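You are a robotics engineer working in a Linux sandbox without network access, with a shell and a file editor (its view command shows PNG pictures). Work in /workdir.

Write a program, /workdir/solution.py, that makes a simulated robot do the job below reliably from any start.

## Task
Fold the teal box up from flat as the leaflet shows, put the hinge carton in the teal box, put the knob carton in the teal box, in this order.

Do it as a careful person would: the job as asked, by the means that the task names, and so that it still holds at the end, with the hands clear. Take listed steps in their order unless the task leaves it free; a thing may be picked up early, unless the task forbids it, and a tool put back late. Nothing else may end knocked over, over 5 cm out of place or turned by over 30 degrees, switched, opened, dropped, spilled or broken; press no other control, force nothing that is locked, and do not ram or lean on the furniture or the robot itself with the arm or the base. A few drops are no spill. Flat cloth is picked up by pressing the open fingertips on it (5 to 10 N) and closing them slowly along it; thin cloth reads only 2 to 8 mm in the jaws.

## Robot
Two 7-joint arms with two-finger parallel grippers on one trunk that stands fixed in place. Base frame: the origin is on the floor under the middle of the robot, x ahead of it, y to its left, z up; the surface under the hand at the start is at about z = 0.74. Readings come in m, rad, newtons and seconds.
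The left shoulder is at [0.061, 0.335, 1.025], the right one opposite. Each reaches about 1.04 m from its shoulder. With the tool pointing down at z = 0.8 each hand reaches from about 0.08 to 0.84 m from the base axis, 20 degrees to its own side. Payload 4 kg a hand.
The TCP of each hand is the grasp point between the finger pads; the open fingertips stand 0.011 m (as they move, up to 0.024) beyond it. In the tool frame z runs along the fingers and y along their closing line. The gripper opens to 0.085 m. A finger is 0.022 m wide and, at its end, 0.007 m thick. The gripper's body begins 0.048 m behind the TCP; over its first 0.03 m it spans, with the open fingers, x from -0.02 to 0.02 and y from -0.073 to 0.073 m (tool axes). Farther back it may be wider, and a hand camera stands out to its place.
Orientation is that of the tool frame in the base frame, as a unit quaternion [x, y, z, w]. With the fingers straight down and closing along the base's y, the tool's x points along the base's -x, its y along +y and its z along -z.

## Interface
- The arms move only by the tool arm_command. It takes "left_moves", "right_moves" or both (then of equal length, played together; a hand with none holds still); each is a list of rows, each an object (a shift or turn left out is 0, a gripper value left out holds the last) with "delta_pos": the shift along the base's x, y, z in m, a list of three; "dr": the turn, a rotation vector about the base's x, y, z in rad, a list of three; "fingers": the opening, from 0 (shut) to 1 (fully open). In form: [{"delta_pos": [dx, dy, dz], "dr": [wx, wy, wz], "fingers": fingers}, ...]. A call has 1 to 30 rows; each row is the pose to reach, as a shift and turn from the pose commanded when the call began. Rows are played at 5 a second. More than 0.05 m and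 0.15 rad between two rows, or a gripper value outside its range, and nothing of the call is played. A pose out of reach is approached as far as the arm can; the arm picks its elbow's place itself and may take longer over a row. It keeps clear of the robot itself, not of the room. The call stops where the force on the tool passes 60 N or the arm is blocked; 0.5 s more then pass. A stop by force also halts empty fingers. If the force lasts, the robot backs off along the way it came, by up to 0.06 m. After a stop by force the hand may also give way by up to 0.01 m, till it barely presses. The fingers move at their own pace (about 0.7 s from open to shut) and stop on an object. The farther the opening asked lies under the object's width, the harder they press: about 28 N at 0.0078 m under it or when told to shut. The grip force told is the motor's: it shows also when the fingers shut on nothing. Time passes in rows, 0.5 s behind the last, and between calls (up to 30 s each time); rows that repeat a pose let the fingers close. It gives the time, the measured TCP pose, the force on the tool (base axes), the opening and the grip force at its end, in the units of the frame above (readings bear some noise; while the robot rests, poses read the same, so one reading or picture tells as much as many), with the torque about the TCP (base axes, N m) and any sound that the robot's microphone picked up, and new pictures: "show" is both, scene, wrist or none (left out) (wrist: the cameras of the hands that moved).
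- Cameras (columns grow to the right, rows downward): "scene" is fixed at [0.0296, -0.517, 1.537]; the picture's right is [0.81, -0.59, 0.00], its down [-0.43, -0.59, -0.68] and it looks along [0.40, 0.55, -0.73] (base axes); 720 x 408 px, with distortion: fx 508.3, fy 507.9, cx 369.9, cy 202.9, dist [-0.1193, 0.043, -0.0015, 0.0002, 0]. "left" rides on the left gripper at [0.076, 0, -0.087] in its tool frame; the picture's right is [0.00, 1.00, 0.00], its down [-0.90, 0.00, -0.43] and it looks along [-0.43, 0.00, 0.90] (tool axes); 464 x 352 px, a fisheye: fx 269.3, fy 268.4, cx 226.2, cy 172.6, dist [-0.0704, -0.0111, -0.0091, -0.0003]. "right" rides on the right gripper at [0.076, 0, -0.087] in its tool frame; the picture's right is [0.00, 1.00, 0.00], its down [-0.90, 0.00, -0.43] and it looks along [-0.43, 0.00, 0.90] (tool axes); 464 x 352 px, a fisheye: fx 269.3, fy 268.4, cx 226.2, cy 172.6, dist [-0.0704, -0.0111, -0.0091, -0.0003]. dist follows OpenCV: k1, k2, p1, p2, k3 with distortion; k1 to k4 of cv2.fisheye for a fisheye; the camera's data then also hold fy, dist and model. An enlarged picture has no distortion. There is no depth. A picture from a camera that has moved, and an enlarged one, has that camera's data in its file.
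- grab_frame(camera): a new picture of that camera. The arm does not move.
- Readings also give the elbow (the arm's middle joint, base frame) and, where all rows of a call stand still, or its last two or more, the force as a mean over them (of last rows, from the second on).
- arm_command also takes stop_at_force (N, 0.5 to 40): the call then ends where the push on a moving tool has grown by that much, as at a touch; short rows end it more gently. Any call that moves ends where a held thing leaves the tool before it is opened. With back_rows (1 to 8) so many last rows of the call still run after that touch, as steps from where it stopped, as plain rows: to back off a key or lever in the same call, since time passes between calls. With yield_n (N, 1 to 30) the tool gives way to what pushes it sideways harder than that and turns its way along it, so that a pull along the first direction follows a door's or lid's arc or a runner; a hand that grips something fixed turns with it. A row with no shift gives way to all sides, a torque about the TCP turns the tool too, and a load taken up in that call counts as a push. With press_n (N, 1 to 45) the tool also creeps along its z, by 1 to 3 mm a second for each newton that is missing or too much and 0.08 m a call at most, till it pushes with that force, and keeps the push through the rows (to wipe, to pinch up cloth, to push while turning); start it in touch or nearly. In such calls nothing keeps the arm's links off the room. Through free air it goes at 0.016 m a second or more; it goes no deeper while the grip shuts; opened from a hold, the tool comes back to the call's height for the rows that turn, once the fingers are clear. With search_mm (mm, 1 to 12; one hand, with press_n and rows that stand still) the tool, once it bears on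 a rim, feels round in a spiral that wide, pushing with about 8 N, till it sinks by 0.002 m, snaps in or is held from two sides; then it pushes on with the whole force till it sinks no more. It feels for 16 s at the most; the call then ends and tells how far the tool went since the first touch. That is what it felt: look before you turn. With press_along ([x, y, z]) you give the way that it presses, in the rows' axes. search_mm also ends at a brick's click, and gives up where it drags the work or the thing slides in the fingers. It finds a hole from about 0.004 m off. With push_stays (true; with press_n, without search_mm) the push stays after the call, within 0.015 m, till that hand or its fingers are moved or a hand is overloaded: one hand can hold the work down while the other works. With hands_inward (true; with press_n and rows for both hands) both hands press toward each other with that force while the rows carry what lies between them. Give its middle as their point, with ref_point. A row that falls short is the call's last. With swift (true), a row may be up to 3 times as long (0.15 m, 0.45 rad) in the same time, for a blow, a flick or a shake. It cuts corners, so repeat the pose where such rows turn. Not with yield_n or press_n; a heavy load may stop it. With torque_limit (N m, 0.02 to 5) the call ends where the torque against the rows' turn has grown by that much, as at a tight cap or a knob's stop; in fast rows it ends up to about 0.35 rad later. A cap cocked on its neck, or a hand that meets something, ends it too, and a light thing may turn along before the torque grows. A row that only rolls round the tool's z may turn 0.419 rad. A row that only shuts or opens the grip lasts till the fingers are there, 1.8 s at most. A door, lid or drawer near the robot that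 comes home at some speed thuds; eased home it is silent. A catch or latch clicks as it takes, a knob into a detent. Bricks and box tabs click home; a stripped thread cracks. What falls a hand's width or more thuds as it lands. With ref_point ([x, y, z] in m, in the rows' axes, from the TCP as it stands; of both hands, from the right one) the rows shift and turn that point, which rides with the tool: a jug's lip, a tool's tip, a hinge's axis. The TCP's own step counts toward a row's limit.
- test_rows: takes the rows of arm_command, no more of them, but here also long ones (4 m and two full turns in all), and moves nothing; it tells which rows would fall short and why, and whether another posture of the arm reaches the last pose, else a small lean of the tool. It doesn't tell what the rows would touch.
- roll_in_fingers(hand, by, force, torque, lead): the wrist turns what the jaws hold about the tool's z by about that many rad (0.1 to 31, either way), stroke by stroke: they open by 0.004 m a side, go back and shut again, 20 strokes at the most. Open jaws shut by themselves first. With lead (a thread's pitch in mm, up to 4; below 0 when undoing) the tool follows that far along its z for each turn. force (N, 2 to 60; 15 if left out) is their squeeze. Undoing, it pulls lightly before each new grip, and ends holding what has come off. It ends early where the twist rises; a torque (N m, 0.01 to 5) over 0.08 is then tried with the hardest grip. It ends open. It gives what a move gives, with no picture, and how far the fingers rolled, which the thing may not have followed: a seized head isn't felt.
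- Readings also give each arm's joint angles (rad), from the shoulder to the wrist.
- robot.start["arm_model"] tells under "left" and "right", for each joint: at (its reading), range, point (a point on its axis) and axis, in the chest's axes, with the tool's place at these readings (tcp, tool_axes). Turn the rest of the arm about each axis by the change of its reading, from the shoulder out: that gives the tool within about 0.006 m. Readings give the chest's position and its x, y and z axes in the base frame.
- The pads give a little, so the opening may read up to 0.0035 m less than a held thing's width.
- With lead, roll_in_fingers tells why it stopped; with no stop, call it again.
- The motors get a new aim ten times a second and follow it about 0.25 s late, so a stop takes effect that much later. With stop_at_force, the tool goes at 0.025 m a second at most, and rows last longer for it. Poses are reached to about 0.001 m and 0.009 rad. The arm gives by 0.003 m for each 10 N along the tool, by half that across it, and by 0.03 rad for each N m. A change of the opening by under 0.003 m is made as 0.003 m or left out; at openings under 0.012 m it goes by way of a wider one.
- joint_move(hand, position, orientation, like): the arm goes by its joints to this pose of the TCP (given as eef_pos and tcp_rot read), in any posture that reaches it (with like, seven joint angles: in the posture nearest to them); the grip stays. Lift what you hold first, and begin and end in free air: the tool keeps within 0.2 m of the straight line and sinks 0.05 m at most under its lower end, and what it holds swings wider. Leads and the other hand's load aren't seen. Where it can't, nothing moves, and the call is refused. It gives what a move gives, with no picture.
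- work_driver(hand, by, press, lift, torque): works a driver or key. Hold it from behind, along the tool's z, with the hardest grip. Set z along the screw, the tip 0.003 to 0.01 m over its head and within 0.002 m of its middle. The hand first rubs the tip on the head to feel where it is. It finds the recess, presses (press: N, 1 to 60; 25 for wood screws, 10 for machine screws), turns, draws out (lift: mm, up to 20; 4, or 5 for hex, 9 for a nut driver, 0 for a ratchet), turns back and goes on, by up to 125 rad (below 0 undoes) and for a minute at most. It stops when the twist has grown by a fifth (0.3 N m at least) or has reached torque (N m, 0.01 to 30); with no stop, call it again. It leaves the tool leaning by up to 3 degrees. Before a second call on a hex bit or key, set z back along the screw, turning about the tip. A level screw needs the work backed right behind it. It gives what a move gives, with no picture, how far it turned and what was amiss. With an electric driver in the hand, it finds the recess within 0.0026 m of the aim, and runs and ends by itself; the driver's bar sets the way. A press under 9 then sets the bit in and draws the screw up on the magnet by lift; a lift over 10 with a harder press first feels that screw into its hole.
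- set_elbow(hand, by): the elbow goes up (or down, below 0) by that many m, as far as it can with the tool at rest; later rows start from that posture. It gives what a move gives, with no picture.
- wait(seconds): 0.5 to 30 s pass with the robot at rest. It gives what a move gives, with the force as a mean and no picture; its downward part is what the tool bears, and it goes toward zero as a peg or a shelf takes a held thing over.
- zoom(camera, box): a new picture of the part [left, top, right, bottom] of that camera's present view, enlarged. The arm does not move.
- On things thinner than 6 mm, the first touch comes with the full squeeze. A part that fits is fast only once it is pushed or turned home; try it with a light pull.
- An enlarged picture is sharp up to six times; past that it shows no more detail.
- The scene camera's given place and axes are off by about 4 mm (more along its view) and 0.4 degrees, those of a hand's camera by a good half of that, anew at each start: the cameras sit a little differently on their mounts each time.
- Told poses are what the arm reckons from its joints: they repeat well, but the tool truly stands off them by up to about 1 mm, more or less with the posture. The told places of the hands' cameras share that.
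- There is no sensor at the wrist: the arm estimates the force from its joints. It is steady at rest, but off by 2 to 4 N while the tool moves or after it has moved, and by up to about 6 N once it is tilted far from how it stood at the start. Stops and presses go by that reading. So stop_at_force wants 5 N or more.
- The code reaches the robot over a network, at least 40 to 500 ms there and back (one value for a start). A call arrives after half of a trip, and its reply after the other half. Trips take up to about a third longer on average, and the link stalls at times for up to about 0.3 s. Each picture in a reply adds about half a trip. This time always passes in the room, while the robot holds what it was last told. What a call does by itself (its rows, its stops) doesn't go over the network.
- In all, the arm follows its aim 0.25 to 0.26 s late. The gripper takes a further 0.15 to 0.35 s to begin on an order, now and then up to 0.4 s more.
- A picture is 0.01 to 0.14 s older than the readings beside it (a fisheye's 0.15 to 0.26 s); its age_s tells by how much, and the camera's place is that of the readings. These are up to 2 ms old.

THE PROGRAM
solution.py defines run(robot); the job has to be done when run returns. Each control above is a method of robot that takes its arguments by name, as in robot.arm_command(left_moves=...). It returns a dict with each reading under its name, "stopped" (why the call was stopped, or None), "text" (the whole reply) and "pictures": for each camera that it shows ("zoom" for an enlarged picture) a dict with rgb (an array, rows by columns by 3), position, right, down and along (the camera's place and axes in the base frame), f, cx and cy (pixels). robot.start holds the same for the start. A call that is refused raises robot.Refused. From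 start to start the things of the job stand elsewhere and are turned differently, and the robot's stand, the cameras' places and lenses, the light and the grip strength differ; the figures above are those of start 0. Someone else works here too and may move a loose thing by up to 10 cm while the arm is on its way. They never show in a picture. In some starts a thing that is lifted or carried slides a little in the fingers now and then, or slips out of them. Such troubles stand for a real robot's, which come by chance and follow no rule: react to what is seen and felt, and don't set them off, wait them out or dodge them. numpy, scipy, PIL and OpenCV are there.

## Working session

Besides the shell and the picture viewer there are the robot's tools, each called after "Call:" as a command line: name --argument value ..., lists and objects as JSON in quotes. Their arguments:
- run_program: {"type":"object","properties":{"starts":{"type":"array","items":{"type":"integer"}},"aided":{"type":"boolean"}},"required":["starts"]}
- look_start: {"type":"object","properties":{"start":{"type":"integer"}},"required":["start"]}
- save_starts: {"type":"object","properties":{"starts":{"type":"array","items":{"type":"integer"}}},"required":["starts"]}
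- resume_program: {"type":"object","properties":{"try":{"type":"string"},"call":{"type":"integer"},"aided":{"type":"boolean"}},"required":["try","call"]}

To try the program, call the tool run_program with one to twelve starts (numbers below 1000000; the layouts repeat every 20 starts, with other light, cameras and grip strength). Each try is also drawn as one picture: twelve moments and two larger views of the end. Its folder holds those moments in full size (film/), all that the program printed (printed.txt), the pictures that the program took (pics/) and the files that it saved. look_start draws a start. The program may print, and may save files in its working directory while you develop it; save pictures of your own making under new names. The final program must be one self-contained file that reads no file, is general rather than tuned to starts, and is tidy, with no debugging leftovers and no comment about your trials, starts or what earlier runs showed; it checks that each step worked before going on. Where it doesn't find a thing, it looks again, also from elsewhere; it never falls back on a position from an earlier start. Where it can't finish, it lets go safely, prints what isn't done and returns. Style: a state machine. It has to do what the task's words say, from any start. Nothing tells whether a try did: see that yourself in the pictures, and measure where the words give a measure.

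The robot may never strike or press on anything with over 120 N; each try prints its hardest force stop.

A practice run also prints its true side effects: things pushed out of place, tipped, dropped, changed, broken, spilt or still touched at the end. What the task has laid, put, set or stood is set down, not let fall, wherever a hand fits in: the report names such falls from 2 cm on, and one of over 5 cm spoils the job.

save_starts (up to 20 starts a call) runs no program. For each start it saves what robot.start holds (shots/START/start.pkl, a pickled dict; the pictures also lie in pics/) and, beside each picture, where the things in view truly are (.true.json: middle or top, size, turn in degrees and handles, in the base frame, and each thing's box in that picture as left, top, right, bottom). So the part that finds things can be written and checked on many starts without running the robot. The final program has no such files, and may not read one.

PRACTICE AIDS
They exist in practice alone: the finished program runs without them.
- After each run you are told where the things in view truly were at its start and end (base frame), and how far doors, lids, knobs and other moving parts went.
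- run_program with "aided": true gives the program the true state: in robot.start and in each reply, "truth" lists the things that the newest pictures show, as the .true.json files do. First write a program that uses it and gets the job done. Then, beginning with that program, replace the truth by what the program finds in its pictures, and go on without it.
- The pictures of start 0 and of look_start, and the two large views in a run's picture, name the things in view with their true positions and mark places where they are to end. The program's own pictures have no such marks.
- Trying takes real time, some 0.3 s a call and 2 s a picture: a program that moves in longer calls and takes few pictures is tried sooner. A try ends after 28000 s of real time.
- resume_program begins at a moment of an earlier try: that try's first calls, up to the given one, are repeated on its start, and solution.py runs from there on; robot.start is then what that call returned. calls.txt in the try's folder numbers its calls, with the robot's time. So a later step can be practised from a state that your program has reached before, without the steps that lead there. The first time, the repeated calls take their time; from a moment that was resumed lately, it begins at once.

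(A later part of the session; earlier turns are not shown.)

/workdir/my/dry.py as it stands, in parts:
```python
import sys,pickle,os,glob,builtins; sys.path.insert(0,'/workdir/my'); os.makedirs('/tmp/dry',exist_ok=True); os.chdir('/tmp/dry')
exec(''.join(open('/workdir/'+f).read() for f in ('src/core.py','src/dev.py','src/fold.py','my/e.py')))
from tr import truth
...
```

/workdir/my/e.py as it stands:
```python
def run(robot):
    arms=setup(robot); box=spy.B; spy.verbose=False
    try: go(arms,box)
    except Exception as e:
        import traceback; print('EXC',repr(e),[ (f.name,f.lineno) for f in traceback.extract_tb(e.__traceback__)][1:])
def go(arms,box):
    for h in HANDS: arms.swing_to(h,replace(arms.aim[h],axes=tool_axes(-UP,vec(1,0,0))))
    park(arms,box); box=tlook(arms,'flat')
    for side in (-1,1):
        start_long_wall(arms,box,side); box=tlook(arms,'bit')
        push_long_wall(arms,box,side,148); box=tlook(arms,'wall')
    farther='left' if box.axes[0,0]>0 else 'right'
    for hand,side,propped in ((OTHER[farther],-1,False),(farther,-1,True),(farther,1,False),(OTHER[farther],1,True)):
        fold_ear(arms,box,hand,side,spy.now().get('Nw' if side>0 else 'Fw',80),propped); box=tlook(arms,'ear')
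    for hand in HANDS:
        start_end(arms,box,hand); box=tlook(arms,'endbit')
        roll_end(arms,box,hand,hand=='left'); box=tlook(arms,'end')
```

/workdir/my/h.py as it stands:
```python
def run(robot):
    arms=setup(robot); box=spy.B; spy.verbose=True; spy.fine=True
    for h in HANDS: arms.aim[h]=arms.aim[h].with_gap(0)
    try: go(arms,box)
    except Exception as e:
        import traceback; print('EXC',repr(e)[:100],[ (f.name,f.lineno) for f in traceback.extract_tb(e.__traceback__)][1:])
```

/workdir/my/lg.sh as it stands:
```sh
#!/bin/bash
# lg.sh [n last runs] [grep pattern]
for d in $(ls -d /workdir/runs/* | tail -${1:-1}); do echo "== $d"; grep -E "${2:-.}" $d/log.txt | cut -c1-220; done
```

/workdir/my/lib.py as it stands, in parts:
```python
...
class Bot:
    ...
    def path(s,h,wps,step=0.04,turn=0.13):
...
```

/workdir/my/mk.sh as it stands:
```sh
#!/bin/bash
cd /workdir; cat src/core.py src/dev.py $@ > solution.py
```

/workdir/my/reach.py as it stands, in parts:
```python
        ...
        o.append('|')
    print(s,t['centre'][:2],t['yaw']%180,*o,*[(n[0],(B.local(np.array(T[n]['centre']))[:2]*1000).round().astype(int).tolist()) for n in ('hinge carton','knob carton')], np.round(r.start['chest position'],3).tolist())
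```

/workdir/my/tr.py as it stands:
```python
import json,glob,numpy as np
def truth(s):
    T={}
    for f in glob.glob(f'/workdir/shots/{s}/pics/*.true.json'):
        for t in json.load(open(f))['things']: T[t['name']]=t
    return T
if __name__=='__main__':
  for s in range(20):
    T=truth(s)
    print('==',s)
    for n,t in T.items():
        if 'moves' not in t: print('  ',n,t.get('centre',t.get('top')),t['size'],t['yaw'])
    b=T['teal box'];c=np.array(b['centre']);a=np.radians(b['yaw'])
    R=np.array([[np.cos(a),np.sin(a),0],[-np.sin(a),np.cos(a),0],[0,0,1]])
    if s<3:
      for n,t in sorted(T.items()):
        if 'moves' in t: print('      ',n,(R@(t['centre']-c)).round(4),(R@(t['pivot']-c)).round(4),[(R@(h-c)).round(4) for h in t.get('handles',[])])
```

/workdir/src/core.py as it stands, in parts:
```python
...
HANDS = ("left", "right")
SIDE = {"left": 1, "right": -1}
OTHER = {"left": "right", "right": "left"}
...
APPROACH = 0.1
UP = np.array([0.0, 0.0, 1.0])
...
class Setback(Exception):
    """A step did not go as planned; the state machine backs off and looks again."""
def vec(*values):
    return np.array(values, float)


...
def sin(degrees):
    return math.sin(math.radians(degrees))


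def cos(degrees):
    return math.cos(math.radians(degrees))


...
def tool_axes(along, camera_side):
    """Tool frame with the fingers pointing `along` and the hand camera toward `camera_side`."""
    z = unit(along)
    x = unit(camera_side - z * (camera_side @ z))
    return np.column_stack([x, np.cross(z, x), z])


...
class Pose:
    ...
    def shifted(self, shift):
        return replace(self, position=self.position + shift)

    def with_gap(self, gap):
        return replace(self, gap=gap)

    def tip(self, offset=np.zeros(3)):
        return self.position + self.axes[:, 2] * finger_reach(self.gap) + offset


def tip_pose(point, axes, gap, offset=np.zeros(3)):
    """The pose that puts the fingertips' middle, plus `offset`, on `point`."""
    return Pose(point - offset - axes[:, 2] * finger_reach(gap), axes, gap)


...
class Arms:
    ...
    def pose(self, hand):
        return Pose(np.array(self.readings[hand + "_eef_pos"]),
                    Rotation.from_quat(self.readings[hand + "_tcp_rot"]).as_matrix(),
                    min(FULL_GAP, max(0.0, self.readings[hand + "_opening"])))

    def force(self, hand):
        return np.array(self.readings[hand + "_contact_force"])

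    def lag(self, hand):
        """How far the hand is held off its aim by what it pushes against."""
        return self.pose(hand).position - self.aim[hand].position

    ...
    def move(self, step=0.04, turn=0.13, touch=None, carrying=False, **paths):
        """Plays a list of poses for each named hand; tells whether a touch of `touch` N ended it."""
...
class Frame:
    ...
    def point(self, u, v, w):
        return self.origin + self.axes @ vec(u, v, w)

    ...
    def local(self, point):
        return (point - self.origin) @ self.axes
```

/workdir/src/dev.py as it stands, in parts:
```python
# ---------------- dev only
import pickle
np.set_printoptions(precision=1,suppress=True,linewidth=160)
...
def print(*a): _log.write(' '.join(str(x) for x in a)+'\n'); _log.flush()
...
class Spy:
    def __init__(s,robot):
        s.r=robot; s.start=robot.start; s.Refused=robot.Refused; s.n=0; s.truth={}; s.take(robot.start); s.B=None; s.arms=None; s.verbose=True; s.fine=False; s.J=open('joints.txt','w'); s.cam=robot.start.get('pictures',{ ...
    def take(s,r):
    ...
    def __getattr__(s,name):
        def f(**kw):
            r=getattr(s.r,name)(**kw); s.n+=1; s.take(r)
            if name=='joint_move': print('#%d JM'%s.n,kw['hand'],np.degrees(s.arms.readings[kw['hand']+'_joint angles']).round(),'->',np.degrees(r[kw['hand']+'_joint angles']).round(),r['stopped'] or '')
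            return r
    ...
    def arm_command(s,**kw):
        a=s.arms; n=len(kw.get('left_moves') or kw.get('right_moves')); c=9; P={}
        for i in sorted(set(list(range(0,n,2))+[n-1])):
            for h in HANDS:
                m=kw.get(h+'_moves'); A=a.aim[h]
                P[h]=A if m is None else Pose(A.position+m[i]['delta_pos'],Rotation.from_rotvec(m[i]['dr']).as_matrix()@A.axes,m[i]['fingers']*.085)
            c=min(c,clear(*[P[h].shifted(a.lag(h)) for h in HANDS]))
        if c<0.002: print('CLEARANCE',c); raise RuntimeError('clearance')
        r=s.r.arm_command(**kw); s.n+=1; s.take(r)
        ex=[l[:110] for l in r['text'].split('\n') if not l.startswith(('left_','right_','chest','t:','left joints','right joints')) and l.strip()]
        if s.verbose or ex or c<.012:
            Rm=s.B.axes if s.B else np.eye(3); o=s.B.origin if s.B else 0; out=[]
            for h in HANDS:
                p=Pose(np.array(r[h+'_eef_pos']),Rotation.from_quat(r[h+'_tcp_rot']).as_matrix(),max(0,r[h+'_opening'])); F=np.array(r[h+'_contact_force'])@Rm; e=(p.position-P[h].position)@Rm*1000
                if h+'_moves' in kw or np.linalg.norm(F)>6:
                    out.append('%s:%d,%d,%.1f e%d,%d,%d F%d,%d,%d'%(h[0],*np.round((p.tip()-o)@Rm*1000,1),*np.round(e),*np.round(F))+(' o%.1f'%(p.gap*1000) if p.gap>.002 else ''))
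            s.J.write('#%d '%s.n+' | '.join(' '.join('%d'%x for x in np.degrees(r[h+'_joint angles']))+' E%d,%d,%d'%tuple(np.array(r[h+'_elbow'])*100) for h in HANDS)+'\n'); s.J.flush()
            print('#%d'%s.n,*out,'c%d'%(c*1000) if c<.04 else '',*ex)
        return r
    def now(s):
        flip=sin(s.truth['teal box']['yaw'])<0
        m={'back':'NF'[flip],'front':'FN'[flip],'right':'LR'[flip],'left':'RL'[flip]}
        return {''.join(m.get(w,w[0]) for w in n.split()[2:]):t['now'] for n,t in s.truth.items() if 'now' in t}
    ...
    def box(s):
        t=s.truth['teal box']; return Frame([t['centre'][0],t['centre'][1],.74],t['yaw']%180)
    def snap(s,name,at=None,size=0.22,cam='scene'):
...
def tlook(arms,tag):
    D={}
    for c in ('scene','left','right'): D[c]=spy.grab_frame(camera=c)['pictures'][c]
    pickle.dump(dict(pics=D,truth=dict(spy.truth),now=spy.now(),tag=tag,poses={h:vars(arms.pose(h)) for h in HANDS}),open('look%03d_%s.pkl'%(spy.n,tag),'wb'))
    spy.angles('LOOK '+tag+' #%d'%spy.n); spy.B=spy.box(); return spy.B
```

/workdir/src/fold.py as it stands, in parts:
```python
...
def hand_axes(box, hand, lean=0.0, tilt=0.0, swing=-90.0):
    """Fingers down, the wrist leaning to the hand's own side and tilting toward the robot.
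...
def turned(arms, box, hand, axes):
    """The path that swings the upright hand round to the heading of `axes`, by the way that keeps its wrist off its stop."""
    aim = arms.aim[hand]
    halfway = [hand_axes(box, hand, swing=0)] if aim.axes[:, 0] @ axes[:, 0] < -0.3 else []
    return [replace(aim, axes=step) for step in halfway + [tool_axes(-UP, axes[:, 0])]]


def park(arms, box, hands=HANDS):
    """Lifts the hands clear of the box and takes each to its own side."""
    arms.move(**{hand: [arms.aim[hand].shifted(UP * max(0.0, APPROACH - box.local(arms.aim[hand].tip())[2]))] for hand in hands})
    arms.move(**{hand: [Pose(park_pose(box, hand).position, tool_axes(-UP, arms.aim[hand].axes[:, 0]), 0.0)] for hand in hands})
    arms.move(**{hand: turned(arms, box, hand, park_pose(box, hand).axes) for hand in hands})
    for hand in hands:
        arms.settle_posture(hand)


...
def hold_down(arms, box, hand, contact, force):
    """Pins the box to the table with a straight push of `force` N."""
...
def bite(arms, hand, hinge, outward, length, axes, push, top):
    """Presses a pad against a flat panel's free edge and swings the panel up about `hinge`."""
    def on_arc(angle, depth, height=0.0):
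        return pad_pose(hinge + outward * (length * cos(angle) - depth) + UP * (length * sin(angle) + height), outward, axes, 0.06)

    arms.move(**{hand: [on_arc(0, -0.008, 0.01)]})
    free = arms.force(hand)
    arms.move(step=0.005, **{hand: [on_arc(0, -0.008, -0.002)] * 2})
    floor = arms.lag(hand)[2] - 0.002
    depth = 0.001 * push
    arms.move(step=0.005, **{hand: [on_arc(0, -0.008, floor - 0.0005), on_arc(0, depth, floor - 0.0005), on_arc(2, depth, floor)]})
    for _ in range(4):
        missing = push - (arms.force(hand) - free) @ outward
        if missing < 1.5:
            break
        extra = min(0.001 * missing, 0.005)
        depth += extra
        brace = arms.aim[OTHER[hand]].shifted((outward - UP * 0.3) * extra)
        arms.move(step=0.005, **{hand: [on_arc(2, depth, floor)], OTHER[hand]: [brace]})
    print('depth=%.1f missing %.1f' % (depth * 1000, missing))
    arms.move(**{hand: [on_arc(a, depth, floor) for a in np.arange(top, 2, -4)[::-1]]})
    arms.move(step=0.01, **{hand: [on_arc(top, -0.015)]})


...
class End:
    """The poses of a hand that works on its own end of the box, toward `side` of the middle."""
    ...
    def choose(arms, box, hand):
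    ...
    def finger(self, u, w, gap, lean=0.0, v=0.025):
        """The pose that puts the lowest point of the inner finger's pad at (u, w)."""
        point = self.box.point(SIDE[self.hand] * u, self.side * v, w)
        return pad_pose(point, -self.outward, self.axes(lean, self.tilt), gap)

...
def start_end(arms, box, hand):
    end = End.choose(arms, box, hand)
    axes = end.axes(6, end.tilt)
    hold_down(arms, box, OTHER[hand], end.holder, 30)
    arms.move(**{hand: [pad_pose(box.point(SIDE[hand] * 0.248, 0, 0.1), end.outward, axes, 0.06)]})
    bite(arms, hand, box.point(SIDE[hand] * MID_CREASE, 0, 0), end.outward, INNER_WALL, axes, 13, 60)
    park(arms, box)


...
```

```bash
cd /workdir && python3 - <<'E'
s=open('src/fold.py').read()
s=s.replace("    hold_down(arms, box, OTHER[hand], end.holder, 30)\n    arms.move(**{hand: [pad_pose","    hold_down(arms, box, OTHER[hand], end.holder, 38)\n    arms.move(**{hand: [pad_pose")
s=s.replace("INNER_WALL, axes, 13, 60)","INNER_WALL, axes, 13, 64)")
s=s.replace('''        if missing < 1.5:
            break
''','''        if missing < 1.5:
            break
        if missing > 0.8 * push:
            raise Setback("the finger missed the card's edge")
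''')
open('src/fold.py','w').write(s)
E
cat > my/c.py <<'E'
SIZES={'hinge carton':(.095,.052,.028),'knob carton':(.08,.045,.028)}
def tcarton(arms,name,hand,tag):
    p=spy.grab_frame(camera=hand)['pictures'][hand]
    pickle.dump(dict(pics={hand:p},truth=dict(spy.truth),now=spy.now(),tag=tag,poses={h:vars(arms.pose(h)) for h in HANDS}),open('look%03d_%s.pkl'%(spy.n,tag),'wb'))
    t=spy.truth[name]; print(tag,name,t['centre'],t['yaw'],t.get('tilt'),t['size'])
    return np.array(t['centre']),t['yaw']+90
def put(arms,box,name,hand):
    L,W,H=SIZES[name]; own=SIDE[hand]
    def grasp(c,yaw,gap,h):
        d=vec(cos(yaw),sin(yaw),0); d*=np.sign(d@vec(.5,-own*.87,0))
        return tip_pose(vec(c[0],c[1],.74+h),tool_axes(-UP,d),gap)
    t=spy.truth[name]; c,yaw=np.array(t['centre']),t['yaw']+90
    P=grasp(c,yaw,.085,.15); arms.move(**{hand:turned(arms,box,hand,P.axes)+[P]})
    for h in (.05,.05):
        c,yaw=tcarton(arms,name,hand,'hover'); arms.move(**{hand:[grasp(c,yaw,.08,h)]})
    print('touch',arms.move(touch=8,**{hand:[grasp(c,yaw,.08,.02)]}))
    G=grasp(c,yaw,W-.004,.013)
    arms.move(**{hand:[G]*5}); print('grip',arms.readings[hand+'_opening'],arms.readings[hand+'_finger_force'])
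    S=tip_pose(box.point(own*.037,0,.016),hand_axes(box,hand),W-.004)
    arms.move(carrying=True,**{hand:[G.shifted(UP*.09)]})
    tcarton(arms,name,hand,'held')
    arms.move(carrying=True,**{hand:turned(arms,box,hand,S.axes)+[S.shifted(UP*.087)]})
    tcarton(arms,name,hand,'held')
    arms.move(carrying=True,step=.02,**{hand:[S.shifted(UP*.07)]})
    print('touch',arms.move(touch=6,carrying=True,**{hand:[S.shifted(-UP*.006)]}),box.local(arms.pose(hand).tip())*1000,arms.force(hand))
    A=arms.aim[hand].with_gap(W+.008); arms.move(**{hand:[A]*4}); arms.move(step=.02,**{hand:[A.shifted(UP*.09)]})
    park(arms,box); tlook(arms,'in'); print(name,box.local(np.array(spy.truth[name]['centre']))*1000)
E
cat >> my/e.py <<'E'
    if 'dry' in os.getcwd(): return
    put(arms,box,'hinge carton','left'); put(arms,box,'knob carton','right')
E
sed -i 's/^import pickle$/import pickle,os/' src/dev.py; sed -i "s/if name=='joint_move': print/if name=='joint_move' and s.verbose: print/" src/dev.py
python3 - <<'E'
import sys; sys.path.insert(0,'/workdir/my')
from tr import truth
T=truth(0); print(T['hinge carton'],T['knob carton'])
E
my/mk.sh src/fold.py my/c.py my/e.py
```

```text
{'name': 'hinge carton', 'centre': [0.482, 0.276, 0.754], 'size': [0.052, 0.095, 0.028], 'yaw': 142.0, 'tilt': 0, 'foot_top_z': [0.74, 0.768], 'box': [301, 97, 363, 160]} {'name': 'knob carton', 'centre': [0.379, -0.346, 0.754], 'size': [0.045, 0.08, 0.028], 'yaw': -152.0, 'tilt': 0, 'foot_top_z': [0.74, 0.768], 'box': [-4, 67, 33, 116]}
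```

Call:
run_program --starts '[0,9,6,17]' --aided true

```text
start 0: the program ran to its end; ended at 404 s after 218 calls; force stops 1, the hardest at 60 N; side effects: kit box left back ear is still touched; kit box left front ear is still touched; picture: runs/045_start0/film.png
truly, at the start (base frame, m): teal box middle [0.465, -0.081, 0.741], turned 47.0 degrees; hinge carton middle [0.482, 0.276, 0.754], turned 142.0 degrees; teal box inside top [0.462, -0.079, 0.743], turned 47.0 degrees; knob carton middle [0.379, -0.346, 0.754], turned -152.0 degrees; teal box left front ear middle [0.444, -0.246, 0.741], turned to 0.0 degrees (shut 90.0, open 0.0); teal box left wall top middle [0.346, -0.209, 0.741], turned to 0.0 degrees (shut 90.0, open 0.0); teal box left outer wall middle [0.37, -0.184, 0.741], turned to 0.0 degrees (shut 90.0, open 0.0); teal box left inner wall middle [0.323, -0.234, 0.741], turned to 0.0 degrees (shut 90.0, open 0.0); teal box right back ear middle [0.486, 0.083, 0.741], turned to 0.0 degrees (shut 90.0, open 0.0); teal box front wall middle [0.537, -0.148, 0.741], turned to 0.0 degrees (shut 90.0, open 0.0); teal box back wall middle [0.393, -0.014, 0.741], turned to 0.0 degrees (shut 90.0, open 0.0); teal box right outer wall middle [0.561, 0.021, 0.741], turned to 0.0 degrees (shut 90.0, open 0.0); teal box right wall top middle [0.584, 0.047, 0.741], turned to 0.0 degrees (shut 90.0, open 0.0); teal box right inner wall middle [0.608, 0.072, 0.741], turned to 0.0 degrees (shut 90.0, open 0.0); teal box left back ear middle [0.302, -0.114, 0.741], turned to 0.0 degrees (shut 90.0, open 0.0); teal box right front ear middle [0.628, -0.049, 0.741], turned to 0.0 degrees (shut 90.0, open 0.0)
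truly, at the end (base frame, m): teal box middle [0.437, -0.059, 0.741], turned 52.0 degrees; hinge carton middle [0.482, 0.276, 0.754], turned 142.0 degrees; teal box inside top [0.434, -0.057, 0.743], turned 52.0 degrees; knob carton middle [0.379, -0.346, 0.754], turned -152.0 degrees; teal box left back ear middle [0.341, -0.123, 0.772], turned to 81.1 degrees (shut 90.0, open 0.0); teal box left outer wall middle [0.352, -0.17, 0.743], turned to 3.3 degrees (shut 90.0, open 0.0); teal box left front ear middle [0.398, -0.171, 0.771], turned to 75.2 degrees (shut 90.0, open 0.0); teal box left wall top middle [0.331, -0.198, 0.745], turned to -0.0 degrees (shut 90.0, open 0.0); teal box left inner wall middle [0.312, -0.221, 0.762], turned to 28.3 degrees (shut 90.0, open 0.0); teal box back wall middle [0.384, -0.018, 0.773], turned to 89.1 degrees (shut 90.0, open 0.0); teal box front wall middle [0.489, -0.099, 0.773], turned to 91.2 degrees (shut 90.0, open 0.0); teal box right wall top middle [0.501, 0.024, 0.805], turned to 87.5 degrees (shut 90.0, open 0.0); teal box right inner wall middle [0.499, 0.021, 0.774], turned to 91.9 degrees (shut 90.0, open 0.0); teal box right back ear middle [0.472, 0.047, 0.772], turned to 89.6 degrees (shut 90.0, open 0.0); teal box right outer wall middle [0.503, 0.027, 0.773], turned to 89.6 degrees (shut 90.0, open 0.0); leaflet middle [0.781, 0.004, 0.873], turned -92.0 degrees
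truly, parts that move: teal box left front ear turns from 90 (shut) to 0 (open) degrees: 0 at the start, -20.8 to 155 on the way, 75.2 at the end; teal box left wall top turns from 90 (shut) to 0 (open) degrees: 0 at the start, -1.4 to 11.4 on the way, -0 at the end; teal box left outer wall turns from 90 (shut) to 0 (open) degrees: 0 at the start, 0 to 6.1 on the way, 3.3 at the end; teal box left inner wall turns from 90 (shut) to 0 (open) degrees: 0 at the start, 0 to 58.3 on the way, 28.3 at the end; teal box right back ear turns from 90 (shut) to 0 (open) degrees: 0 at the start, -20.9 to 155.7 on the way, 89.6 at the end; teal box front wall turns from 90 (shut) to 0 (open) degrees: 0 at the start, 0 to 143.9 on the way, 91.2 at the end; teal box back wall turns from 90 (shut) to 0 (open) degrees: 0 at the start, 0 to 143.9 on the way, 89.1 at the end; teal box right outer wall turns from 90 (shut) to 0 (open) degrees: 0 at the start, 0 to 90.5 on the way, 89.6 at the end

start 9: the program ran to its end; ended at 506 s after 294 calls; force stops 0; side effects: none; picture: runs/045_start9/film.png
truly, at the start (base frame, m): teal box middle [0.376, -0.121, 0.741], turned -130.0 degrees; hinge carton middle [0.273, 0.245, 0.754], turned 158.0 degrees; teal box inside top [0.379, -0.123, 0.743], turned -130.0 degrees; knob carton middle [0.554, -0.412, 0.754], turned 138.0 degrees; teal box right back ear middle [0.363, -0.286, 0.741], turned to 0.0 degrees (shut 90.0, open 0.0); teal box left front ear middle [0.389, 0.045, 0.741], turned to 0.0 degrees (shut 90.0, open 0.0); teal box back wall middle [0.451, -0.184, 0.741], turned to 0.0 degrees (shut 90.0, open 0.0); teal box left outer wall middle [0.467, -0.014, 0.741], turned to 0.0 degrees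 (shut 90.0, open 0.0); teal box front wall middle [0.301, -0.057, 0.741], turned to 0.0 degrees (shut 90.0, open 0.0); teal box left wall top middle [0.489, 0.013, 0.741], turned to 0.0 degrees (shut 90.0, open 0.0); teal box left inner wall middle [0.511, 0.039, 0.741], turned to 0.0 degrees (shut 90.0, open 0.0); teal box left back ear middle [0.537, -0.08, 0.741], turned to 0.0 degrees (shut 90.0, open 0.0); teal box right outer wall middle [0.286, -0.228, 0.741], turned to 0.0 degrees (shut 90.0, open 0.0); teal box right wall top middle [0.264, -0.254, 0.741], turned to 0.0 degrees (shut 90.0, open 0.0); leaflet middle [0.722, -0.061, 0.873], turned -82.0 degrees; teal box right inner wall middle [0.241, -0.281, 0.741], turned to 0.0 degrees (shut 90.0, open 0.0)
truly, at the end (base frame, m): teal box middle [0.367, -0.101, 0.741], turned -126.0 degrees; hinge carton middle [0.389, -0.071, 0.757], turned -126.0 degrees; teal box inside top [0.37, -0.103, 0.743], turned -126.0 degrees; knob carton middle [0.346, -0.132, 0.757], turned 54.0 degrees; teal box left wall top middle [0.428, -0.015, 0.805], turned to 86.2 degrees (shut 90.0, open 0.0); teal box left outer wall middle [0.43, -0.012, 0.773], turned to 89.6 degrees (shut 90.0, open 0.0); teal box left inner wall middle [0.426, -0.018, 0.774], turned to 93.1 degrees (shut 90.0, open 0.0); teal box right back ear middle [0.33, -0.219, 0.771], turned to 64.6 degrees (shut 90.0, open 0.0); teal box right front ear middle [0.273, -0.169, 0.771], turned to 80.0 degrees (shut 90.0, open 0.0); teal box right inner wall middle [0.248, -0.267, 0.757], turned to 28.5 degrees (shut 90.0, open 0.0); teal box right wall top middle [0.265, -0.243, 0.742], turned to 0.1 degrees (shut 90.0, open 0.0); teal box right outer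 wall middle [0.286, -0.214, 0.742], turned to 0.6 degrees (shut 90.0, open 0.0); teal box back wall middle [0.421, -0.139, 0.773], turned to 91.2 degrees (shut 90.0, open 0.0); teal box front wall middle [0.313, -0.062, 0.773], turned to 90.7 degrees (shut 90.0, open 0.0); leaflet middle [0.722, -0.061, 0.873], turned -82.0 degrees
truly, parts that move: teal box right back ear turns from 90 (shut) to 0 (open) degrees: 0 at the start, -24.4 to 156.6 on the way, 64.6 at the end; teal box left front ear turns from 90 (shut) to 0 (open) degrees: 0 at the start, -21.2 to 155.1 on the way, 89.6 at the end; teal box back wall turns from 90 (shut) to 0 (open) degrees: 0 at the start, 0 to 145.2 on the way, 91.2 at the end; teal box left outer wall turns from 90 (shut) to 0 (open) degrees: 0 at the start, 0 to 90.5 on the way, 89.6 at the end; teal box front wall turns from 90 (shut) to 0 (open) degrees: 0 at the start, 0 to 144 on the way, 90.7 at the end; teal box left wall top turns from 90 (shut) to 0 (open) degrees: 0 at the start, -0.3 to 87.4 on the way, 86.2 at the end; teal box left inner wall turns from 90 (shut) to 0 (open) degrees: 0 at the start, 0 to 132.4 on the way, 93.1 at the end; teal box left back ear turns from 90 (shut) to 0 (open) degrees: 0 at the start, -24.4 to 157.7 on the way, 89.6 at the end

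start 6: the program ran to its end; ended at 592 s after 279 calls; force stops 0; side effects: none; picture: runs/045_start6/film.png
truly, at the start (base frame, m): teal box middle [0.562, 0.113, 0.741], turned -119.0 degrees; hinge carton middle [0.572, 0.388, 0.754], turned -83.0 degrees; teal box inside top [0.565, 0.111, 0.743], turned -119.0 degrees; knob carton middle [0.686, -0.31, 0.754], turned 40.0 degrees; teal box left front ear middle [0.543, 0.278, 0.741], turned to 0.0 degrees (shut 90.0, open 0.0); teal box left outer wall middle [0.63, 0.236, 0.741], turned to 0.0 degrees (shut 90.0, open 0.0); teal box left wall top middle [0.647, 0.266, 0.741], turned to 0.0 degrees (shut 90.0, open 0.0); teal box front wall middle [0.476, 0.161, 0.741], turned to 0.0 degrees (shut 90.0, open 0.0); teal box left inner wall middle [0.663, 0.296, 0.741], turned to 0.0 degrees (shut 90.0, open 0.0); teal box left back ear middle [0.712, 0.184, 0.741], turned to 0.0 degrees (shut 90.0, open 0.0); teal box back wall middle [0.647, 0.066, 0.741], turned to 0.0 degrees (shut 90.0, open 0.0); teal box right front ear middle [0.412, 0.042, 0.741], turned to 0.0 degrees (shut 90.0, open 0.0); teal box right outer wall middle [0.494, -0.009, 0.741], turned to 0.0 degrees (shut 90.0, open 0.0); teal box right wall top middle [0.477, -0.04, 0.741], turned to 0.0 degrees (shut 90.0, open 0.0); leaflet middle [0.856, 0.092, 0.873], turned -90.0 degrees; teal box right back ear middle [0.581, -0.052, 0.741], turned to 0.0 degrees (shut 90.0, open 0.0)
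truly, at the end (base frame, m): teal box middle [0.523, 0.105, 0.741], turned -119.0 degrees; hinge carton middle [0.542, 0.137, 0.757], turned -119.0 degrees; teal box inside top [0.527, 0.103, 0.743], turned -119.0 degrees; knob carton middle [0.505, 0.072, 0.757], turned -119.0 degrees; teal box right wall top middle [0.473, 0.013, 0.805], turned to 84.9 degrees (shut 90.0, open 0.0); teal box left wall top middle [0.574, 0.197, 0.805], turned to 87.5 degrees (shut 90.0, open 0.0); teal box right outer wall middle [0.471, 0.01, 0.773], turned to 89.6 degrees (shut 90.0, open 0.0); teal box left outer wall middle [0.576, 0.2, 0.773], turned to 89.6 degrees (shut 90.0, open 0.0); teal box right inner wall middle [0.475, 0.016, 0.774], turned to 94.5 degrees (shut 90.0, open 0.0); teal box left inner wall middle [0.572, 0.194, 0.774], turned to 91.8 degrees (shut 90.0, open 0.0); teal box right back ear middle [0.505, -0.005, 0.772], turned to 89.6 degrees (shut 90.0, open 0.0); teal box left back ear middle [0.606, 0.179, 0.772], turned to 89.6 degrees (shut 90.0, open 0.0); teal box front wall middle [0.465, 0.137, 0.773], turned to 89.3 degrees (shut 90.0, open 0.0); teal box back wall middle [0.582, 0.073, 0.773], turned to 89.3 degrees (shut 90.0, open 0.0); leaflet middle [0.856, 0.092, 0.873], turned -90.0 degrees
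truly, parts that move: teal box left front ear turns from 90 (shut) to 0 (open) degrees: 0 at the start, -21.3 to 154.2 on the way, 89.6 at the end; teal box left outer wall turns from 90 (shut) to 0 (open) degrees: 0 at the start, 0 to 91 on the way, 89.6 at the end; teal box left wall top turns from 90 (shut) to 0 (open) degrees: 0 at the start, -0.5 to 88.7 on the way, 87.5 at the end; teal box front wall turns from 90 (shut) to 0 (open) degrees: 0 at the start, 0 to 144 on the way, 89.3 at the end; teal box left inner wall turns from 90 (shut) to 0 (open) degrees: 0 at the start, 0 to 129.3 on the way, 91.8 at the end; teal box left back ear turns from 90 (shut) to 0 (open) degrees: 0 at the start, -14 to 153.6 on the way, 89.6 at the end; teal box back wall turns from 90 (shut) to 0 (open) degrees: 0 at the start, 0 to 141.6 on the way, 89.3 at the end; teal box right front ear turns from 90 (shut) to 0 (open) degrees: 0 at the start, -21.3 to 158.5 on the way, 89.6 at the end

start 17: the program ran to its end; ended at 224 s after 106 calls; force stops 0; side effects: kit box is still touched; picture: runs/045_start17/film.png
truly, at the start (base frame, m): teal box middle [0.388, 0.079, 0.741], turned -87.0 degrees; hinge carton middle [0.492, 0.415, 0.754], turned 117.0 degrees; teal box inside top [0.392, 0.079, 0.743], turned -87.0 degrees; knob carton middle [0.549, -0.208, 0.754], turned 1.0 degrees; teal box left inner wall middle [0.377, 0.288, 0.741], turned to 0.0 degrees (shut 90.0, open 0.0); teal box left back ear middle [0.478, 0.219, 0.741], turned to 0.0 degrees (shut 90.0, open 0.0); teal box left wall top middle [0.379, 0.254, 0.741], turned to 0.0 degrees (shut 90.0, open 0.0); leaflet middle [0.711, 0.206, 0.873], turned -83.0 degrees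; teal box left outer wall middle [0.381, 0.219, 0.741], turned to 0.0 degrees (shut 90.0, open 0.0); teal box right inner wall middle [0.399, -0.13, 0.741], turned to 0.0 degrees (shut 90.0, open 0.0); teal box right wall top middle [0.397, -0.095, 0.741], turned to 0.0 degrees (shut 90.0, open 0.0); teal box right outer wall middle [0.395, -0.061, 0.741], turned to 0.0 degrees (shut 90.0, open 0.0); teal box right back ear middle [0.492, -0.051, 0.741], turned to 0.0 degrees (shut 90.0, open 0.0); teal box right front ear middle [0.298, -0.061, 0.741], turned to 0.0 degrees (shut 90.0, open 0.0); teal box left front ear middle [0.284, 0.209, 0.741], turned to 0.0 degrees (shut 90.0, open 0.0); teal box back wall middle [0.486, 0.084, 0.741], turned to 0.0 degrees (shut 90.0, open 0.0)
truly, at the end (base frame, m): teal box middle [0.379, 0.071, 0.741], turned -87.0 degrees; hinge carton middle [0.492, 0.415, 0.754], turned 117.0 degrees; teal box inside top [0.383, 0.071, 0.743], turned -87.0 degrees; knob carton middle [0.549, -0.208, 0.754], turned 1.0 degrees; teal box back wall middle [0.454, 0.074, 0.772], turned to 74.7 degrees (shut 90.0, open 0.0); teal box left back ear middle [0.42, 0.183, 0.778], turned to 79.0 degrees (shut 90.0, open 0.0); teal box left outer wall middle [0.373, 0.21, 0.742], turned to 0.0 degrees (shut 90.0, open 0.0); teal box front wall middle [0.281, 0.066, 0.742], turned to 0.0 degrees (shut 90.0, open 0.0); teal box right front ear middle [0.289, -0.069, 0.742], turned to 0.1 degrees (shut 90.0, open 0.0); teal box right back ear middle [0.431, -0.037, 0.778], turned to 79.9 degrees (shut 90.0, open 0.0); teal box left wall top middle [0.371, 0.245, 0.742], turned to -0.0 degrees (shut 90.0, open 0.0); teal box left front ear middle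 [0.276, 0.201, 0.742], turned to 0.0 degrees (shut 90.0, open 0.0); teal box right outer wall middle [0.386, -0.069, 0.742], turned to 0.0 degrees (shut 90.0, open 0.0); teal box left inner wall middle [0.369, 0.279, 0.742], turned to -0.0 degrees (shut 90.0, open 0.0); teal box right wall top middle [0.388, -0.104, 0.742], turned to -0.0 degrees (shut 90.0, open 0.0); teal box right inner wall middle [0.39, -0.138, 0.742], turned to -0.0 degrees (shut 90.0, open 0.0)
truly, parts that move: teal box left inner wall turns from 90 (shut) to 0 (open) degrees: 0 at the start, 0 to 0 on the way, -0 at the end; teal box left back ear turns from 90 (shut) to 0 (open) degrees: 0 at the start, -19.4 to 153.4 on the way, 79 at the end; teal box left wall top turns from 90 (shut) to 0 (open) degrees: 0 at the start, 0 to 0 on the way, -0 at the end; teal box left outer wall turns from 90 (shut) to 0 (open) degrees: 0 at the start, 0 to 0 on the way, 0 at the end; teal box right inner wall turns from 90 (shut) to 0 (open) degrees: 0 at the start, 0 to 0 on the way, -0 at the end; teal box right wall top turns from 90 (shut) to 0 (open) degrees: 0 at the start, 0 to 0 on the way, -0 at the end; teal box right outer wall turns from 90 (shut) to 0 (open) degrees: 0 at the start, 0 to 0 on the way, 0 at the end; teal box right back ear turns from 90 (shut) to 0 (open) degrees: 0 at the start, -19.4 to 156.7 on the way, 79.9 at the end
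```

```bash
cd /workdir && my/lg.sh 4 | grep -v -E "^\(|LOOK (ear|flat|wall)"
```

```text
== /workdir/runs/045_start0
depth=18.0 missing -0.4
  > LOOK bit #25 d1,1,-0.0  Fw=18
depth=21.3 missing -1.5
  > LOOK bit #59 d-2,2,-0.0  Fw=83 LFe=-8 Nw=17 RFe=-8
depth=13.0 missing -0.5
  > LOOK endbit #148 d-3,0,-0.0  Fw=74 LFe=82 LNe=79 Liw=30 Nw=76 RFe=79 RNe=80
side -1 tilt 10
  > half d0,0,-0.0  Fw=74 LFe=91 LNe=90 Liw=102 Low=90 Lwt=11 Nw=76 RFe=79 RNe=80
#158 r:-31,11,100.1 e-1,0,0 F0,-2,-1 c11
  > press gap 0.006 F 40 d1,5,-0.0  Fw=91 LFe=90 LNe=90 Liw=110 Low=90 Lwt=70 Nw=91 RFe=76 RNe=78
#173 l:105,-26,17.2 e1,-1,19 F-3,11,35 o10.0  heard: click, click
  > press gap 0.009 F 35 d0,8,-0.0  Fw=88 LFe=90 LNe=90 Liw=92 Low=90 Lwt=89 Nw=91 RFe=76 RNe=78
  > LOOK end #184 d0,8,-1.0  Fw=88 LFe=90 LNe=90 Liw=92 Low=90 Lwt=88 Nw=91 RFe=76 RNe=78
depth=13.0 missing -2.7
  > LOOK endbit #201 d0,4,-0.0  Fw=88 LFe=90 LNe=90 Liw=92 Low=90 Lwt=88 Nw=90 RFe=76 RNe=78 Riw=27
side 1 tilt 18
  > half d1,0,-0.0  Fw=88 LFe=90 LNe=90 Liw=92 Low=90 Lwt=88 Nw=88 RFe=76 RNe=84 Riw=28 Row=3 Rwt=-1
#212 l:25,-3,98.8 e0,1,-1 F-2,2,-2 c9
#218 r:-104,25,21.4 e0,1,24 F-2,-2,3 o6.4  stops so far: 1, the hardest at 60 N stopped in row 12 (right hand): the force on the tool passed its limit at 60 N (the readings are from after th
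EXC Setback('stopped in row 12 (right hand): the force on the tool passed its limit at 60 N (the readings are from after the stop); the commanded pose is now the measured one') [('go', 646), ('roll_end', 596), ('press_ho
== /workdir/runs/045_start17
depth=18.0 missing -3.2
  > LOOK bit #25 d-2,0,-0.0  Fw=19
depth=18.0 missing -21.5
  > LOOK bit #59 d-3,4,-0.0  Fw=83 LFe=-7 RFe=-7
#106 l:25,-12,3.3 e-2,-2,14 F1,3,34 r:-152,143,84.9 e0,-1,96 F0,-2,1  right hand out of reach, approached as far as the arm can: row 7 (row 7: joint 4 at its end (1 is at the shoul
EXC Setback('a pose was out of reach') [('go', 643), ('fold_ear', 500), ('approach', 363), ('move', 179)]
== /workdir/runs/045_start6
depth=18.0 missing -1.1
  > LOOK bit #26 d-5,2,-0.0  Fw=18
depth=20.4 missing -1.1
  > LOOK bit #62 d-5,4,-1.0  Fw=82 LFe=-1 Nw=17 RFe=-1
depth=13.0 missing -0.0
  > LOOK endbit #155 d-5,2,-0.0  Fw=73 LFe=82 LNe=82 Liw=29 Nw=76 RFe=79 RNe=82
side -1 tilt 10
  > half d1,0,-0.0  Fw=73 LFe=92 LNe=93 Liw=98 Low=91 Lwt=11 Nw=76 RFe=79 RNe=82
#166 r:-32,13,99.5 e0,1,-1 F0,0,0 c11
  > press gap 0.006 F 38 d0,2,-0.0  Fw=90 LFe=90 LNe=90 Liw=111 Low=90 Lwt=69 Nw=91 RFe=79 RNe=82
#181 l:104,-26,17.2 e0,-1,19 F-4,11,36 o9.6  heard: click, click
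  > press gap 0.009 F 36 d0,4,-0.0  Fw=88 LFe=90 LNe=90 Liw=92 Low=90 Lwt=88 Nw=91 RFe=79 RNe=82 Row=1
  > LOOK end #192 d0,4,-0.0  Fw=88 LFe=90 LNe=90 Liw=92 Low=90 Lwt=88 Nw=91 RFe=79 RNe=82
depth=13.0 missing 1.3
  > LOOK endbit #208 d0,4,-0.0  Fw=88 LFe=90 LNe=90 Liw=92 Low=90 Lwt=88 Nw=91 RFe=79 RNe=82 Riw=23
side -1 tilt 10
  > half d1,0,-0.0  Fw=88 LFe=90 LNe=90 Liw=92 Low=90 Lwt=88 Nw=89 RFe=90 RNe=90 Riw=102 Row=89 Rwt=11
#224 r:-103,-26,17.3 e2,-1,19 F-5,2,42 o9.6  heard: click, click
  > press gap 0.006 F 42 d2,5,-0.0  Fw=89 LFe=90 LNe=90 Liw=92 Low=90 Lwt=88 Nw=89 RFe=90 RNe=90 Riw=95 Row=90 Rwt=86
  > LOOK end #235 d2,6,-0.0  Fw=89 LFe=90 LNe=90 Liw=92 Low=90 Lwt=88 Nw=89 RFe=90 RNe=90 Riw=94 Row=90 Rwt=85
hover hinge carton [0.572, 0.388, 0.754] -83.0 0 [0.052, 0.095, 0.028]
hover hinge carton [0.572, 0.388, 0.754] -83.0 0 [0.052, 0.095, 0.028]
touch False
grip 0.0512 15.3
held hinge carton [0.572, 0.388, 0.844] -83.0 0 [0.052, 0.095, 0.028]
held hinge carton [0.542, 0.137, 0.844] -119.0 0 [0.052, 0.095, 0.028]
#248 l:36,0,16.3 e0,-1,6 F1,1,0 o51.2  stopped in row 2 (left hand): the force on the tool changed by as much as was asked; the commanded pose now li
touch True [36.9 -0.6 16.3] [0.2 1.4 0. ]
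  > LOOK in #256 d0,0,-0.0  Fw=89 LFe=90 LNe=90 Liw=92 Low=90 Lwt=88 Nw=89 RFe=90 RNe=90 Riw=94 Row=90 Rwt=85
hinge carton [37.2 -1.1 17. ]
hover knob carton [0.686, -0.31, 0.754] 40.0 0 [0.045, 0.08, 0.028]
hover knob carton [0.686, -0.31, 0.754] 40.0 0 [0.045, 0.08, 0.028]
touch False
grip 0.0444 18.2
held knob carton [0.686, -0.311, 0.844] 40.0 0 [0.045, 0.08, 0.028]
held knob carton [0.504, 0.072, 0.844] -119.0 0 [0.045, 0.08, 0.028]
#271 r:-36,0,16.4 e0,-1,6 F-1,0,2 o44.4  stopped in row 2 (right hand): the force on the tool changed by as much as was asked; the commanded pose now l
touch True [-36.9  -0.5  16.4] [-0.4 -1.2  1.8]
  > LOOK in #279 d0,0,-0.0  Fw=89 LFe=90 LNe=90 Liw=92 Low=90 Lwt=88 Nw=89 RFe=90 RNe=90 Riw=94 Row=90 Rwt=85
knob carton [-37.6  -0.3  17. ]
== /workdir/runs/045_start9
depth=18.0 missing -3.9
  > LOOK bit #27 d2,1,-0.0  Fw=18
#35 l:43,19,2.7 e-1,-4,17 F-2,4,31 r:-40,-36,34.9 e0,-3,5 F-3,-9,10 c11
depth=18.0 missing -2.5
  > LOOK bit #62 d-1,2,-0.0  Fw=84 LFe=-11 Nw=16 RFe=-11
#131 l:25,-12,4.7 e-1,-6,21 F-1,4,34 r:-70,45,34.9 e1,0,0 F0,-3,0 c11
#132 l:25,-12,4.7 e-1,-6,21 F-1,4,34 r:-146,37,36.5 e0,-1,0 F2,-1,0 c10
depth=13.0 missing -2.9
  > LOOK endbit #156 d-1,0,0.0  Fw=75 LFe=80 LNe=79 Liw=29 Nw=76 RFe=79 RNe=80
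side -1 tilt 10
  > half d-1,-1,0.0  Fw=75 LFe=89 LNe=89 Liw=102 Low=90 Lwt=11 Nw=76 RFe=79 RNe=80
#178 l:106,-26,17.7 e1,-1,20 F1,11,39 o9.6  heard: click, click
  > press gap 0.006 F 39 d0,4,0.0  Fw=91 LFe=90 LNe=90 Liw=93 Low=90 Lwt=87 Nw=91 RFe=74 RNe=76
  > LOOK end #190 d1,6,0.0  Fw=91 LFe=90 LNe=90 Liw=93 Low=90 Lwt=86 Nw=91 RFe=74 RNe=76
depth=13.0 missing -2.7
  > LOOK endbit #207 d4,2,-1.0  Fw=91 LFe=90 LNe=90 Liw=93 Low=90 Lwt=86 Nw=91 RFe=74 RNe=76 Riw=26 Rwt=-1
side 1 tilt 32
  > half d0,0,-0.0  Fw=88 LFe=90 LNe=90 Liw=93 Low=90 Lwt=86 Nw=89 RFe=75 RNe=84 Riw=29 Rwt=-1
#217 l:26,-7,100.2 e1,0,0 F-2,0,-1 c10
  > press gap 0.006 F 45 d2,2,2.0 tilt3 Fw=91 LFe=90 LNe=90 Liw=93 Low=90 Lwt=86 Nw=90 RFe=69 RNe=88 Riw=29 Row=3
  > press gap 0.009 F 44 d3,1,2.0 tilt3 Fw=91 LFe=90 LNe=90 Liw=93 Low=90 Lwt=86 Nw=90 RFe=68 RNe=86 Riw=29 Row=3
  > press gap 0.003 F 48 d3,1,3.0 tilt2 Fw=91 LFe=90 LNe=90 Liw=93 Low=90 Lwt=86 Nw=91 RFe=66 RNe=86 Riw=29 Row=2
  > press gap 0.007 F 38 d5,0,4.0 tilt3 Fw=91 LFe=90 LNe=90 Liw=93 Low=90 Lwt=86 Nw=91 RFe=67 RNe=84 Riw=28 Row=3
  > press gap 0.009 F 37 d5,0,4.0 tilt3 Fw=91 LFe=90 LNe=90 Liw=93 Low=90 Lwt=86 Nw=91 RFe=66 RNe=83 Riw=28 Row=3
  > LOOK end #250 d6,0,4.0  Fw=91 LFe=90 LNe=90 Liw=93 Low=90 Lwt=86 Nw=91 RFe=65 RNe=80 Riw=28 Row=1
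hover hinge carton [0.273, 0.245, 0.754] 158.0 0 [0.052, 0.095, 0.028]
hover hinge carton [0.273, 0.245, 0.754] 158.0 0 [0.052, 0.095, 0.028]
touch False
grip 0.0516 8.7
held hinge carton [0.273, 0.245, 0.845] 158.0 0 [0.052, 0.095, 0.028]
held hinge carton [0.389, -0.071, 0.844] -126.0 0 [0.052, 0.095, 0.028]
#263 l:37,0,15.8 e1,0,5 F-1,2,0 o51.6  stopped in row 2 (left hand): the force on the tool changed by as much as was asked; the commanded pose now li
touch True [37.7  0.1 15.8] [-1.9  0.  -0.2]
  > LOOK in #272 d0,0,-0.0  Fw=91 LFe=90 LNe=90 Liw=93 Low=90 Lwt=86 Nw=91 RFe=65 RNe=80 Riw=28 Row=1
hinge carton [37.2 -0.2 17. ]
hover knob carton [0.554, -0.412, 0.754] 138.0 0 [0.045, 0.08, 0.028]
hover knob carton [0.554, -0.412, 0.754] 138.0 0 [0.045, 0.08, 0.028]
touch False
grip 0.0444 7.9
held knob carton [0.554, -0.412, 0.844] 138.0 0 [0.045, 0.08, 0.028]
held knob carton [0.346, -0.131, 0.843] 54.0 0 [0.045, 0.08, 0.028]
#285 r:-36,0,16.0 e0,-1,6 F1,-1,-3 o44.4  stopped in row 2 (right hand): the force on the tool changed by as much as was asked; the commanded pose now l
touch True [-36.8  -0.5  16. ] [ 1.2  0.1 -3.1]
  > LOOK in #294 d0,0,-0.0  Fw=91 LFe=90 LNe=90 Liw=93 Low=90 Lwt=86 Nw=91 RFe=65 RNe=80 Riw=28 Row=1
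knob carton [-37.4  -1.2  17. ]
```

```bash
cd /workdir
python3 - <<'E'
s=open('src/fold.py').read()
s=s.replace('''    arms.move(**{hand: [arms.aim[hand].shifted(UP * max(0.0, APPROACH - box.local(arms.aim[hand].tip())[2]))] for hand in hands})
''','''    eased = {hand: arms.aim[hand].shifted(arms.lag(hand)) for hand in hands}
    arms.move(**{hand: [pose, pose, pose.shifted(UP * max(0.0, APPROACH - box.local(pose.tip())[2]))] for hand, pose in eased.items()})
''')
open('src/fold.py','w').write(s)
E
cat > my/e2.py <<'E'
def go(arms,box):
    box=tlook(arms,'x')
    hand='right'
    end, helper = End.choose(arms, box, hand), OTHER[hand]
    hold_down(arms, box, helper, end.holder, 30)
    arms.move(**{hand: [end.finger(0.25, 0.1, 0.0, v=0.0)]})
    for u,w in ((0.25,.03),(0.25, 0.01), (0.24, 0.01), (0.229, 0.024), (0.216, 0.032)):
        arms.move(step=0.02, **{hand: [end.finger(u, w, 0.0, v=0.0)]}); spy.snap('r',at=box.point(-.21,0,.03),size=.1)
    for a in (20,25,30,40):
        arms.move(**{hand: [end.finger(0.115 + 0.102 * cos(a), 0.102 * sin(a), 0.0, v=0.025 * (a - 20) / 70)]}); spy.snap('r',at=box.point(-.21,0,.03),size=.1)
E
my/mk.sh src/fold.py my/h.py my/e2.py
```

```text
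(no output)
```

Call:
resume_program --try "045_start0" --call 201 --aided true

```text
start 0: the program ran to its end; ended at 389 s after 27 calls; force stops 0; side effects: kit box is still touched; kit box left inner is still touched; picture: runs/046_start0/film.png
truly, at the start (base frame, m): teal box middle [0.465, -0.081, 0.741], turned 47.0 degrees; hinge carton middle [0.482, 0.276, 0.754], turned 142.0 degrees; teal box inside top [0.462, -0.079, 0.743], turned 47.0 degrees; knob carton middle [0.379, -0.346, 0.754], turned -152.0 degrees; teal box left front ear middle [0.444, -0.246, 0.741], turned to 0.0 degrees (shut 90.0, open 0.0); teal box left wall top middle [0.346, -0.209, 0.741], turned to 0.0 degrees (shut 90.0, open 0.0); teal box left outer wall middle [0.37, -0.184, 0.741], turned to 0.0 degrees (shut 90.0, open 0.0); teal box left inner wall middle [0.323, -0.234, 0.741], turned to 0.0 degrees (shut 90.0, open 0.0); teal box right back ear middle [0.486, 0.083, 0.741], turned to 0.0 degrees (shut 90.0, open 0.0); teal box front wall middle [0.537, -0.148, 0.741], turned to 0.0 degrees (shut 90.0, open 0.0); teal box back wall middle [0.393, -0.014, 0.741], turned to 0.0 degrees (shut 90.0, open 0.0); teal box right outer wall middle [0.561, 0.021, 0.741], turned to 0.0 degrees (shut 90.0, open 0.0); teal box right wall top middle [0.584, 0.047, 0.741], turned to 0.0 degrees (shut 90.0, open 0.0); teal box right inner wall middle [0.608, 0.072, 0.741], turned to 0.0 degrees (shut 90.0, open 0.0); teal box left back ear middle [0.302, -0.114, 0.741], turned to 0.0 degrees (shut 90.0, open 0.0); teal box right front ear middle [0.628, -0.049, 0.741], turned to 0.0 degrees (shut 90.0, open 0.0)
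truly, at the end (base frame, m): teal box middle [0.44, -0.07, 0.741], turned 46.0 degrees; hinge carton middle [0.482, 0.276, 0.754], turned 142.0 degrees; teal box inside top [0.437, -0.068, 0.743], turned 46.0 degrees; knob carton middle [0.379, -0.346, 0.754], turned -152.0 degrees; teal box left inner wall middle [0.317, -0.199, 0.793], turned to 57.4 degrees (shut 90.0, open 0.0); teal box front wall middle [0.489, -0.117, 0.773], turned to 87.9 degrees (shut 90.0, open 0.0); teal box right inner wall middle [0.51, 0.003, 0.774], turned to 91.8 degrees (shut 90.0, open 0.0); teal box left wall top middle [0.321, -0.195, 0.761], turned to 11.2 degrees (shut 90.0, open 0.0); teal box right outer wall middle [0.515, 0.008, 0.773], turned to 89.6 degrees (shut 90.0, open 0.0); teal box right wall top middle [0.513, 0.006, 0.805], turned to 87.5 degrees (shut 90.0, open 0.0); teal box back wall middle [0.392, -0.024, 0.773], turned to 89.1 degrees (shut 90.0, open 0.0); teal box right back ear middle [0.486, 0.031, 0.772], turned to 89.6 degrees (shut 90.0, open 0.0); teal box left outer wall middle [0.344, -0.171, 0.75], turned to 16.2 degrees (shut 90.0, open 0.0); teal box left back ear middle [0.336, -0.124, 0.772], turned to 78.5 degrees (shut 90.0, open 0.0); teal box left front ear middle [0.39, -0.178, 0.773], turned to 75.7 degrees (shut 90.0, open 0.0); leaflet middle [0.781, 0.004, 0.873], turned -92.0 degrees
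truly, parts that move: teal box left front ear turns from 90 (shut) to 0 (open) degrees: 0 at the start, -20.8 to 155 on the way, 75.7 at the end; teal box left wall top turns from 90 (shut) to 0 (open) degrees: 0 at the start, 0 to 11.4 on the way, 11.2 at the end; teal box left outer wall turns from 90 (shut) to 0 (open) degrees: 0 at the start, 0 to 16.3 on the way, 16.2 at the end; teal box left inner wall turns from 90 (shut) to 0 (open) degrees: 0 at the start, 0 to 59.6 on the way, 57.4 at the end; teal box right back ear turns from 90 (shut) to 0 (open) degrees: 0 at the start, -20.9 to 155.7 on the way, 89.6 at the end; teal box front wall turns from 90 (shut) to 0 (open) degrees: 0 at the start, 0 to 143.9 on the way, 87.9 at the end; teal box back wall turns from 90 (shut) to 0 (open) degrees: 0 at the start, 0 to 143.9 on the way, 89.1 at the end; teal box right outer wall turns from 90 (shut) to 0 (open) degrees: 0 at the start, 0 to 90.5 on the way, 89.6 at the end
```

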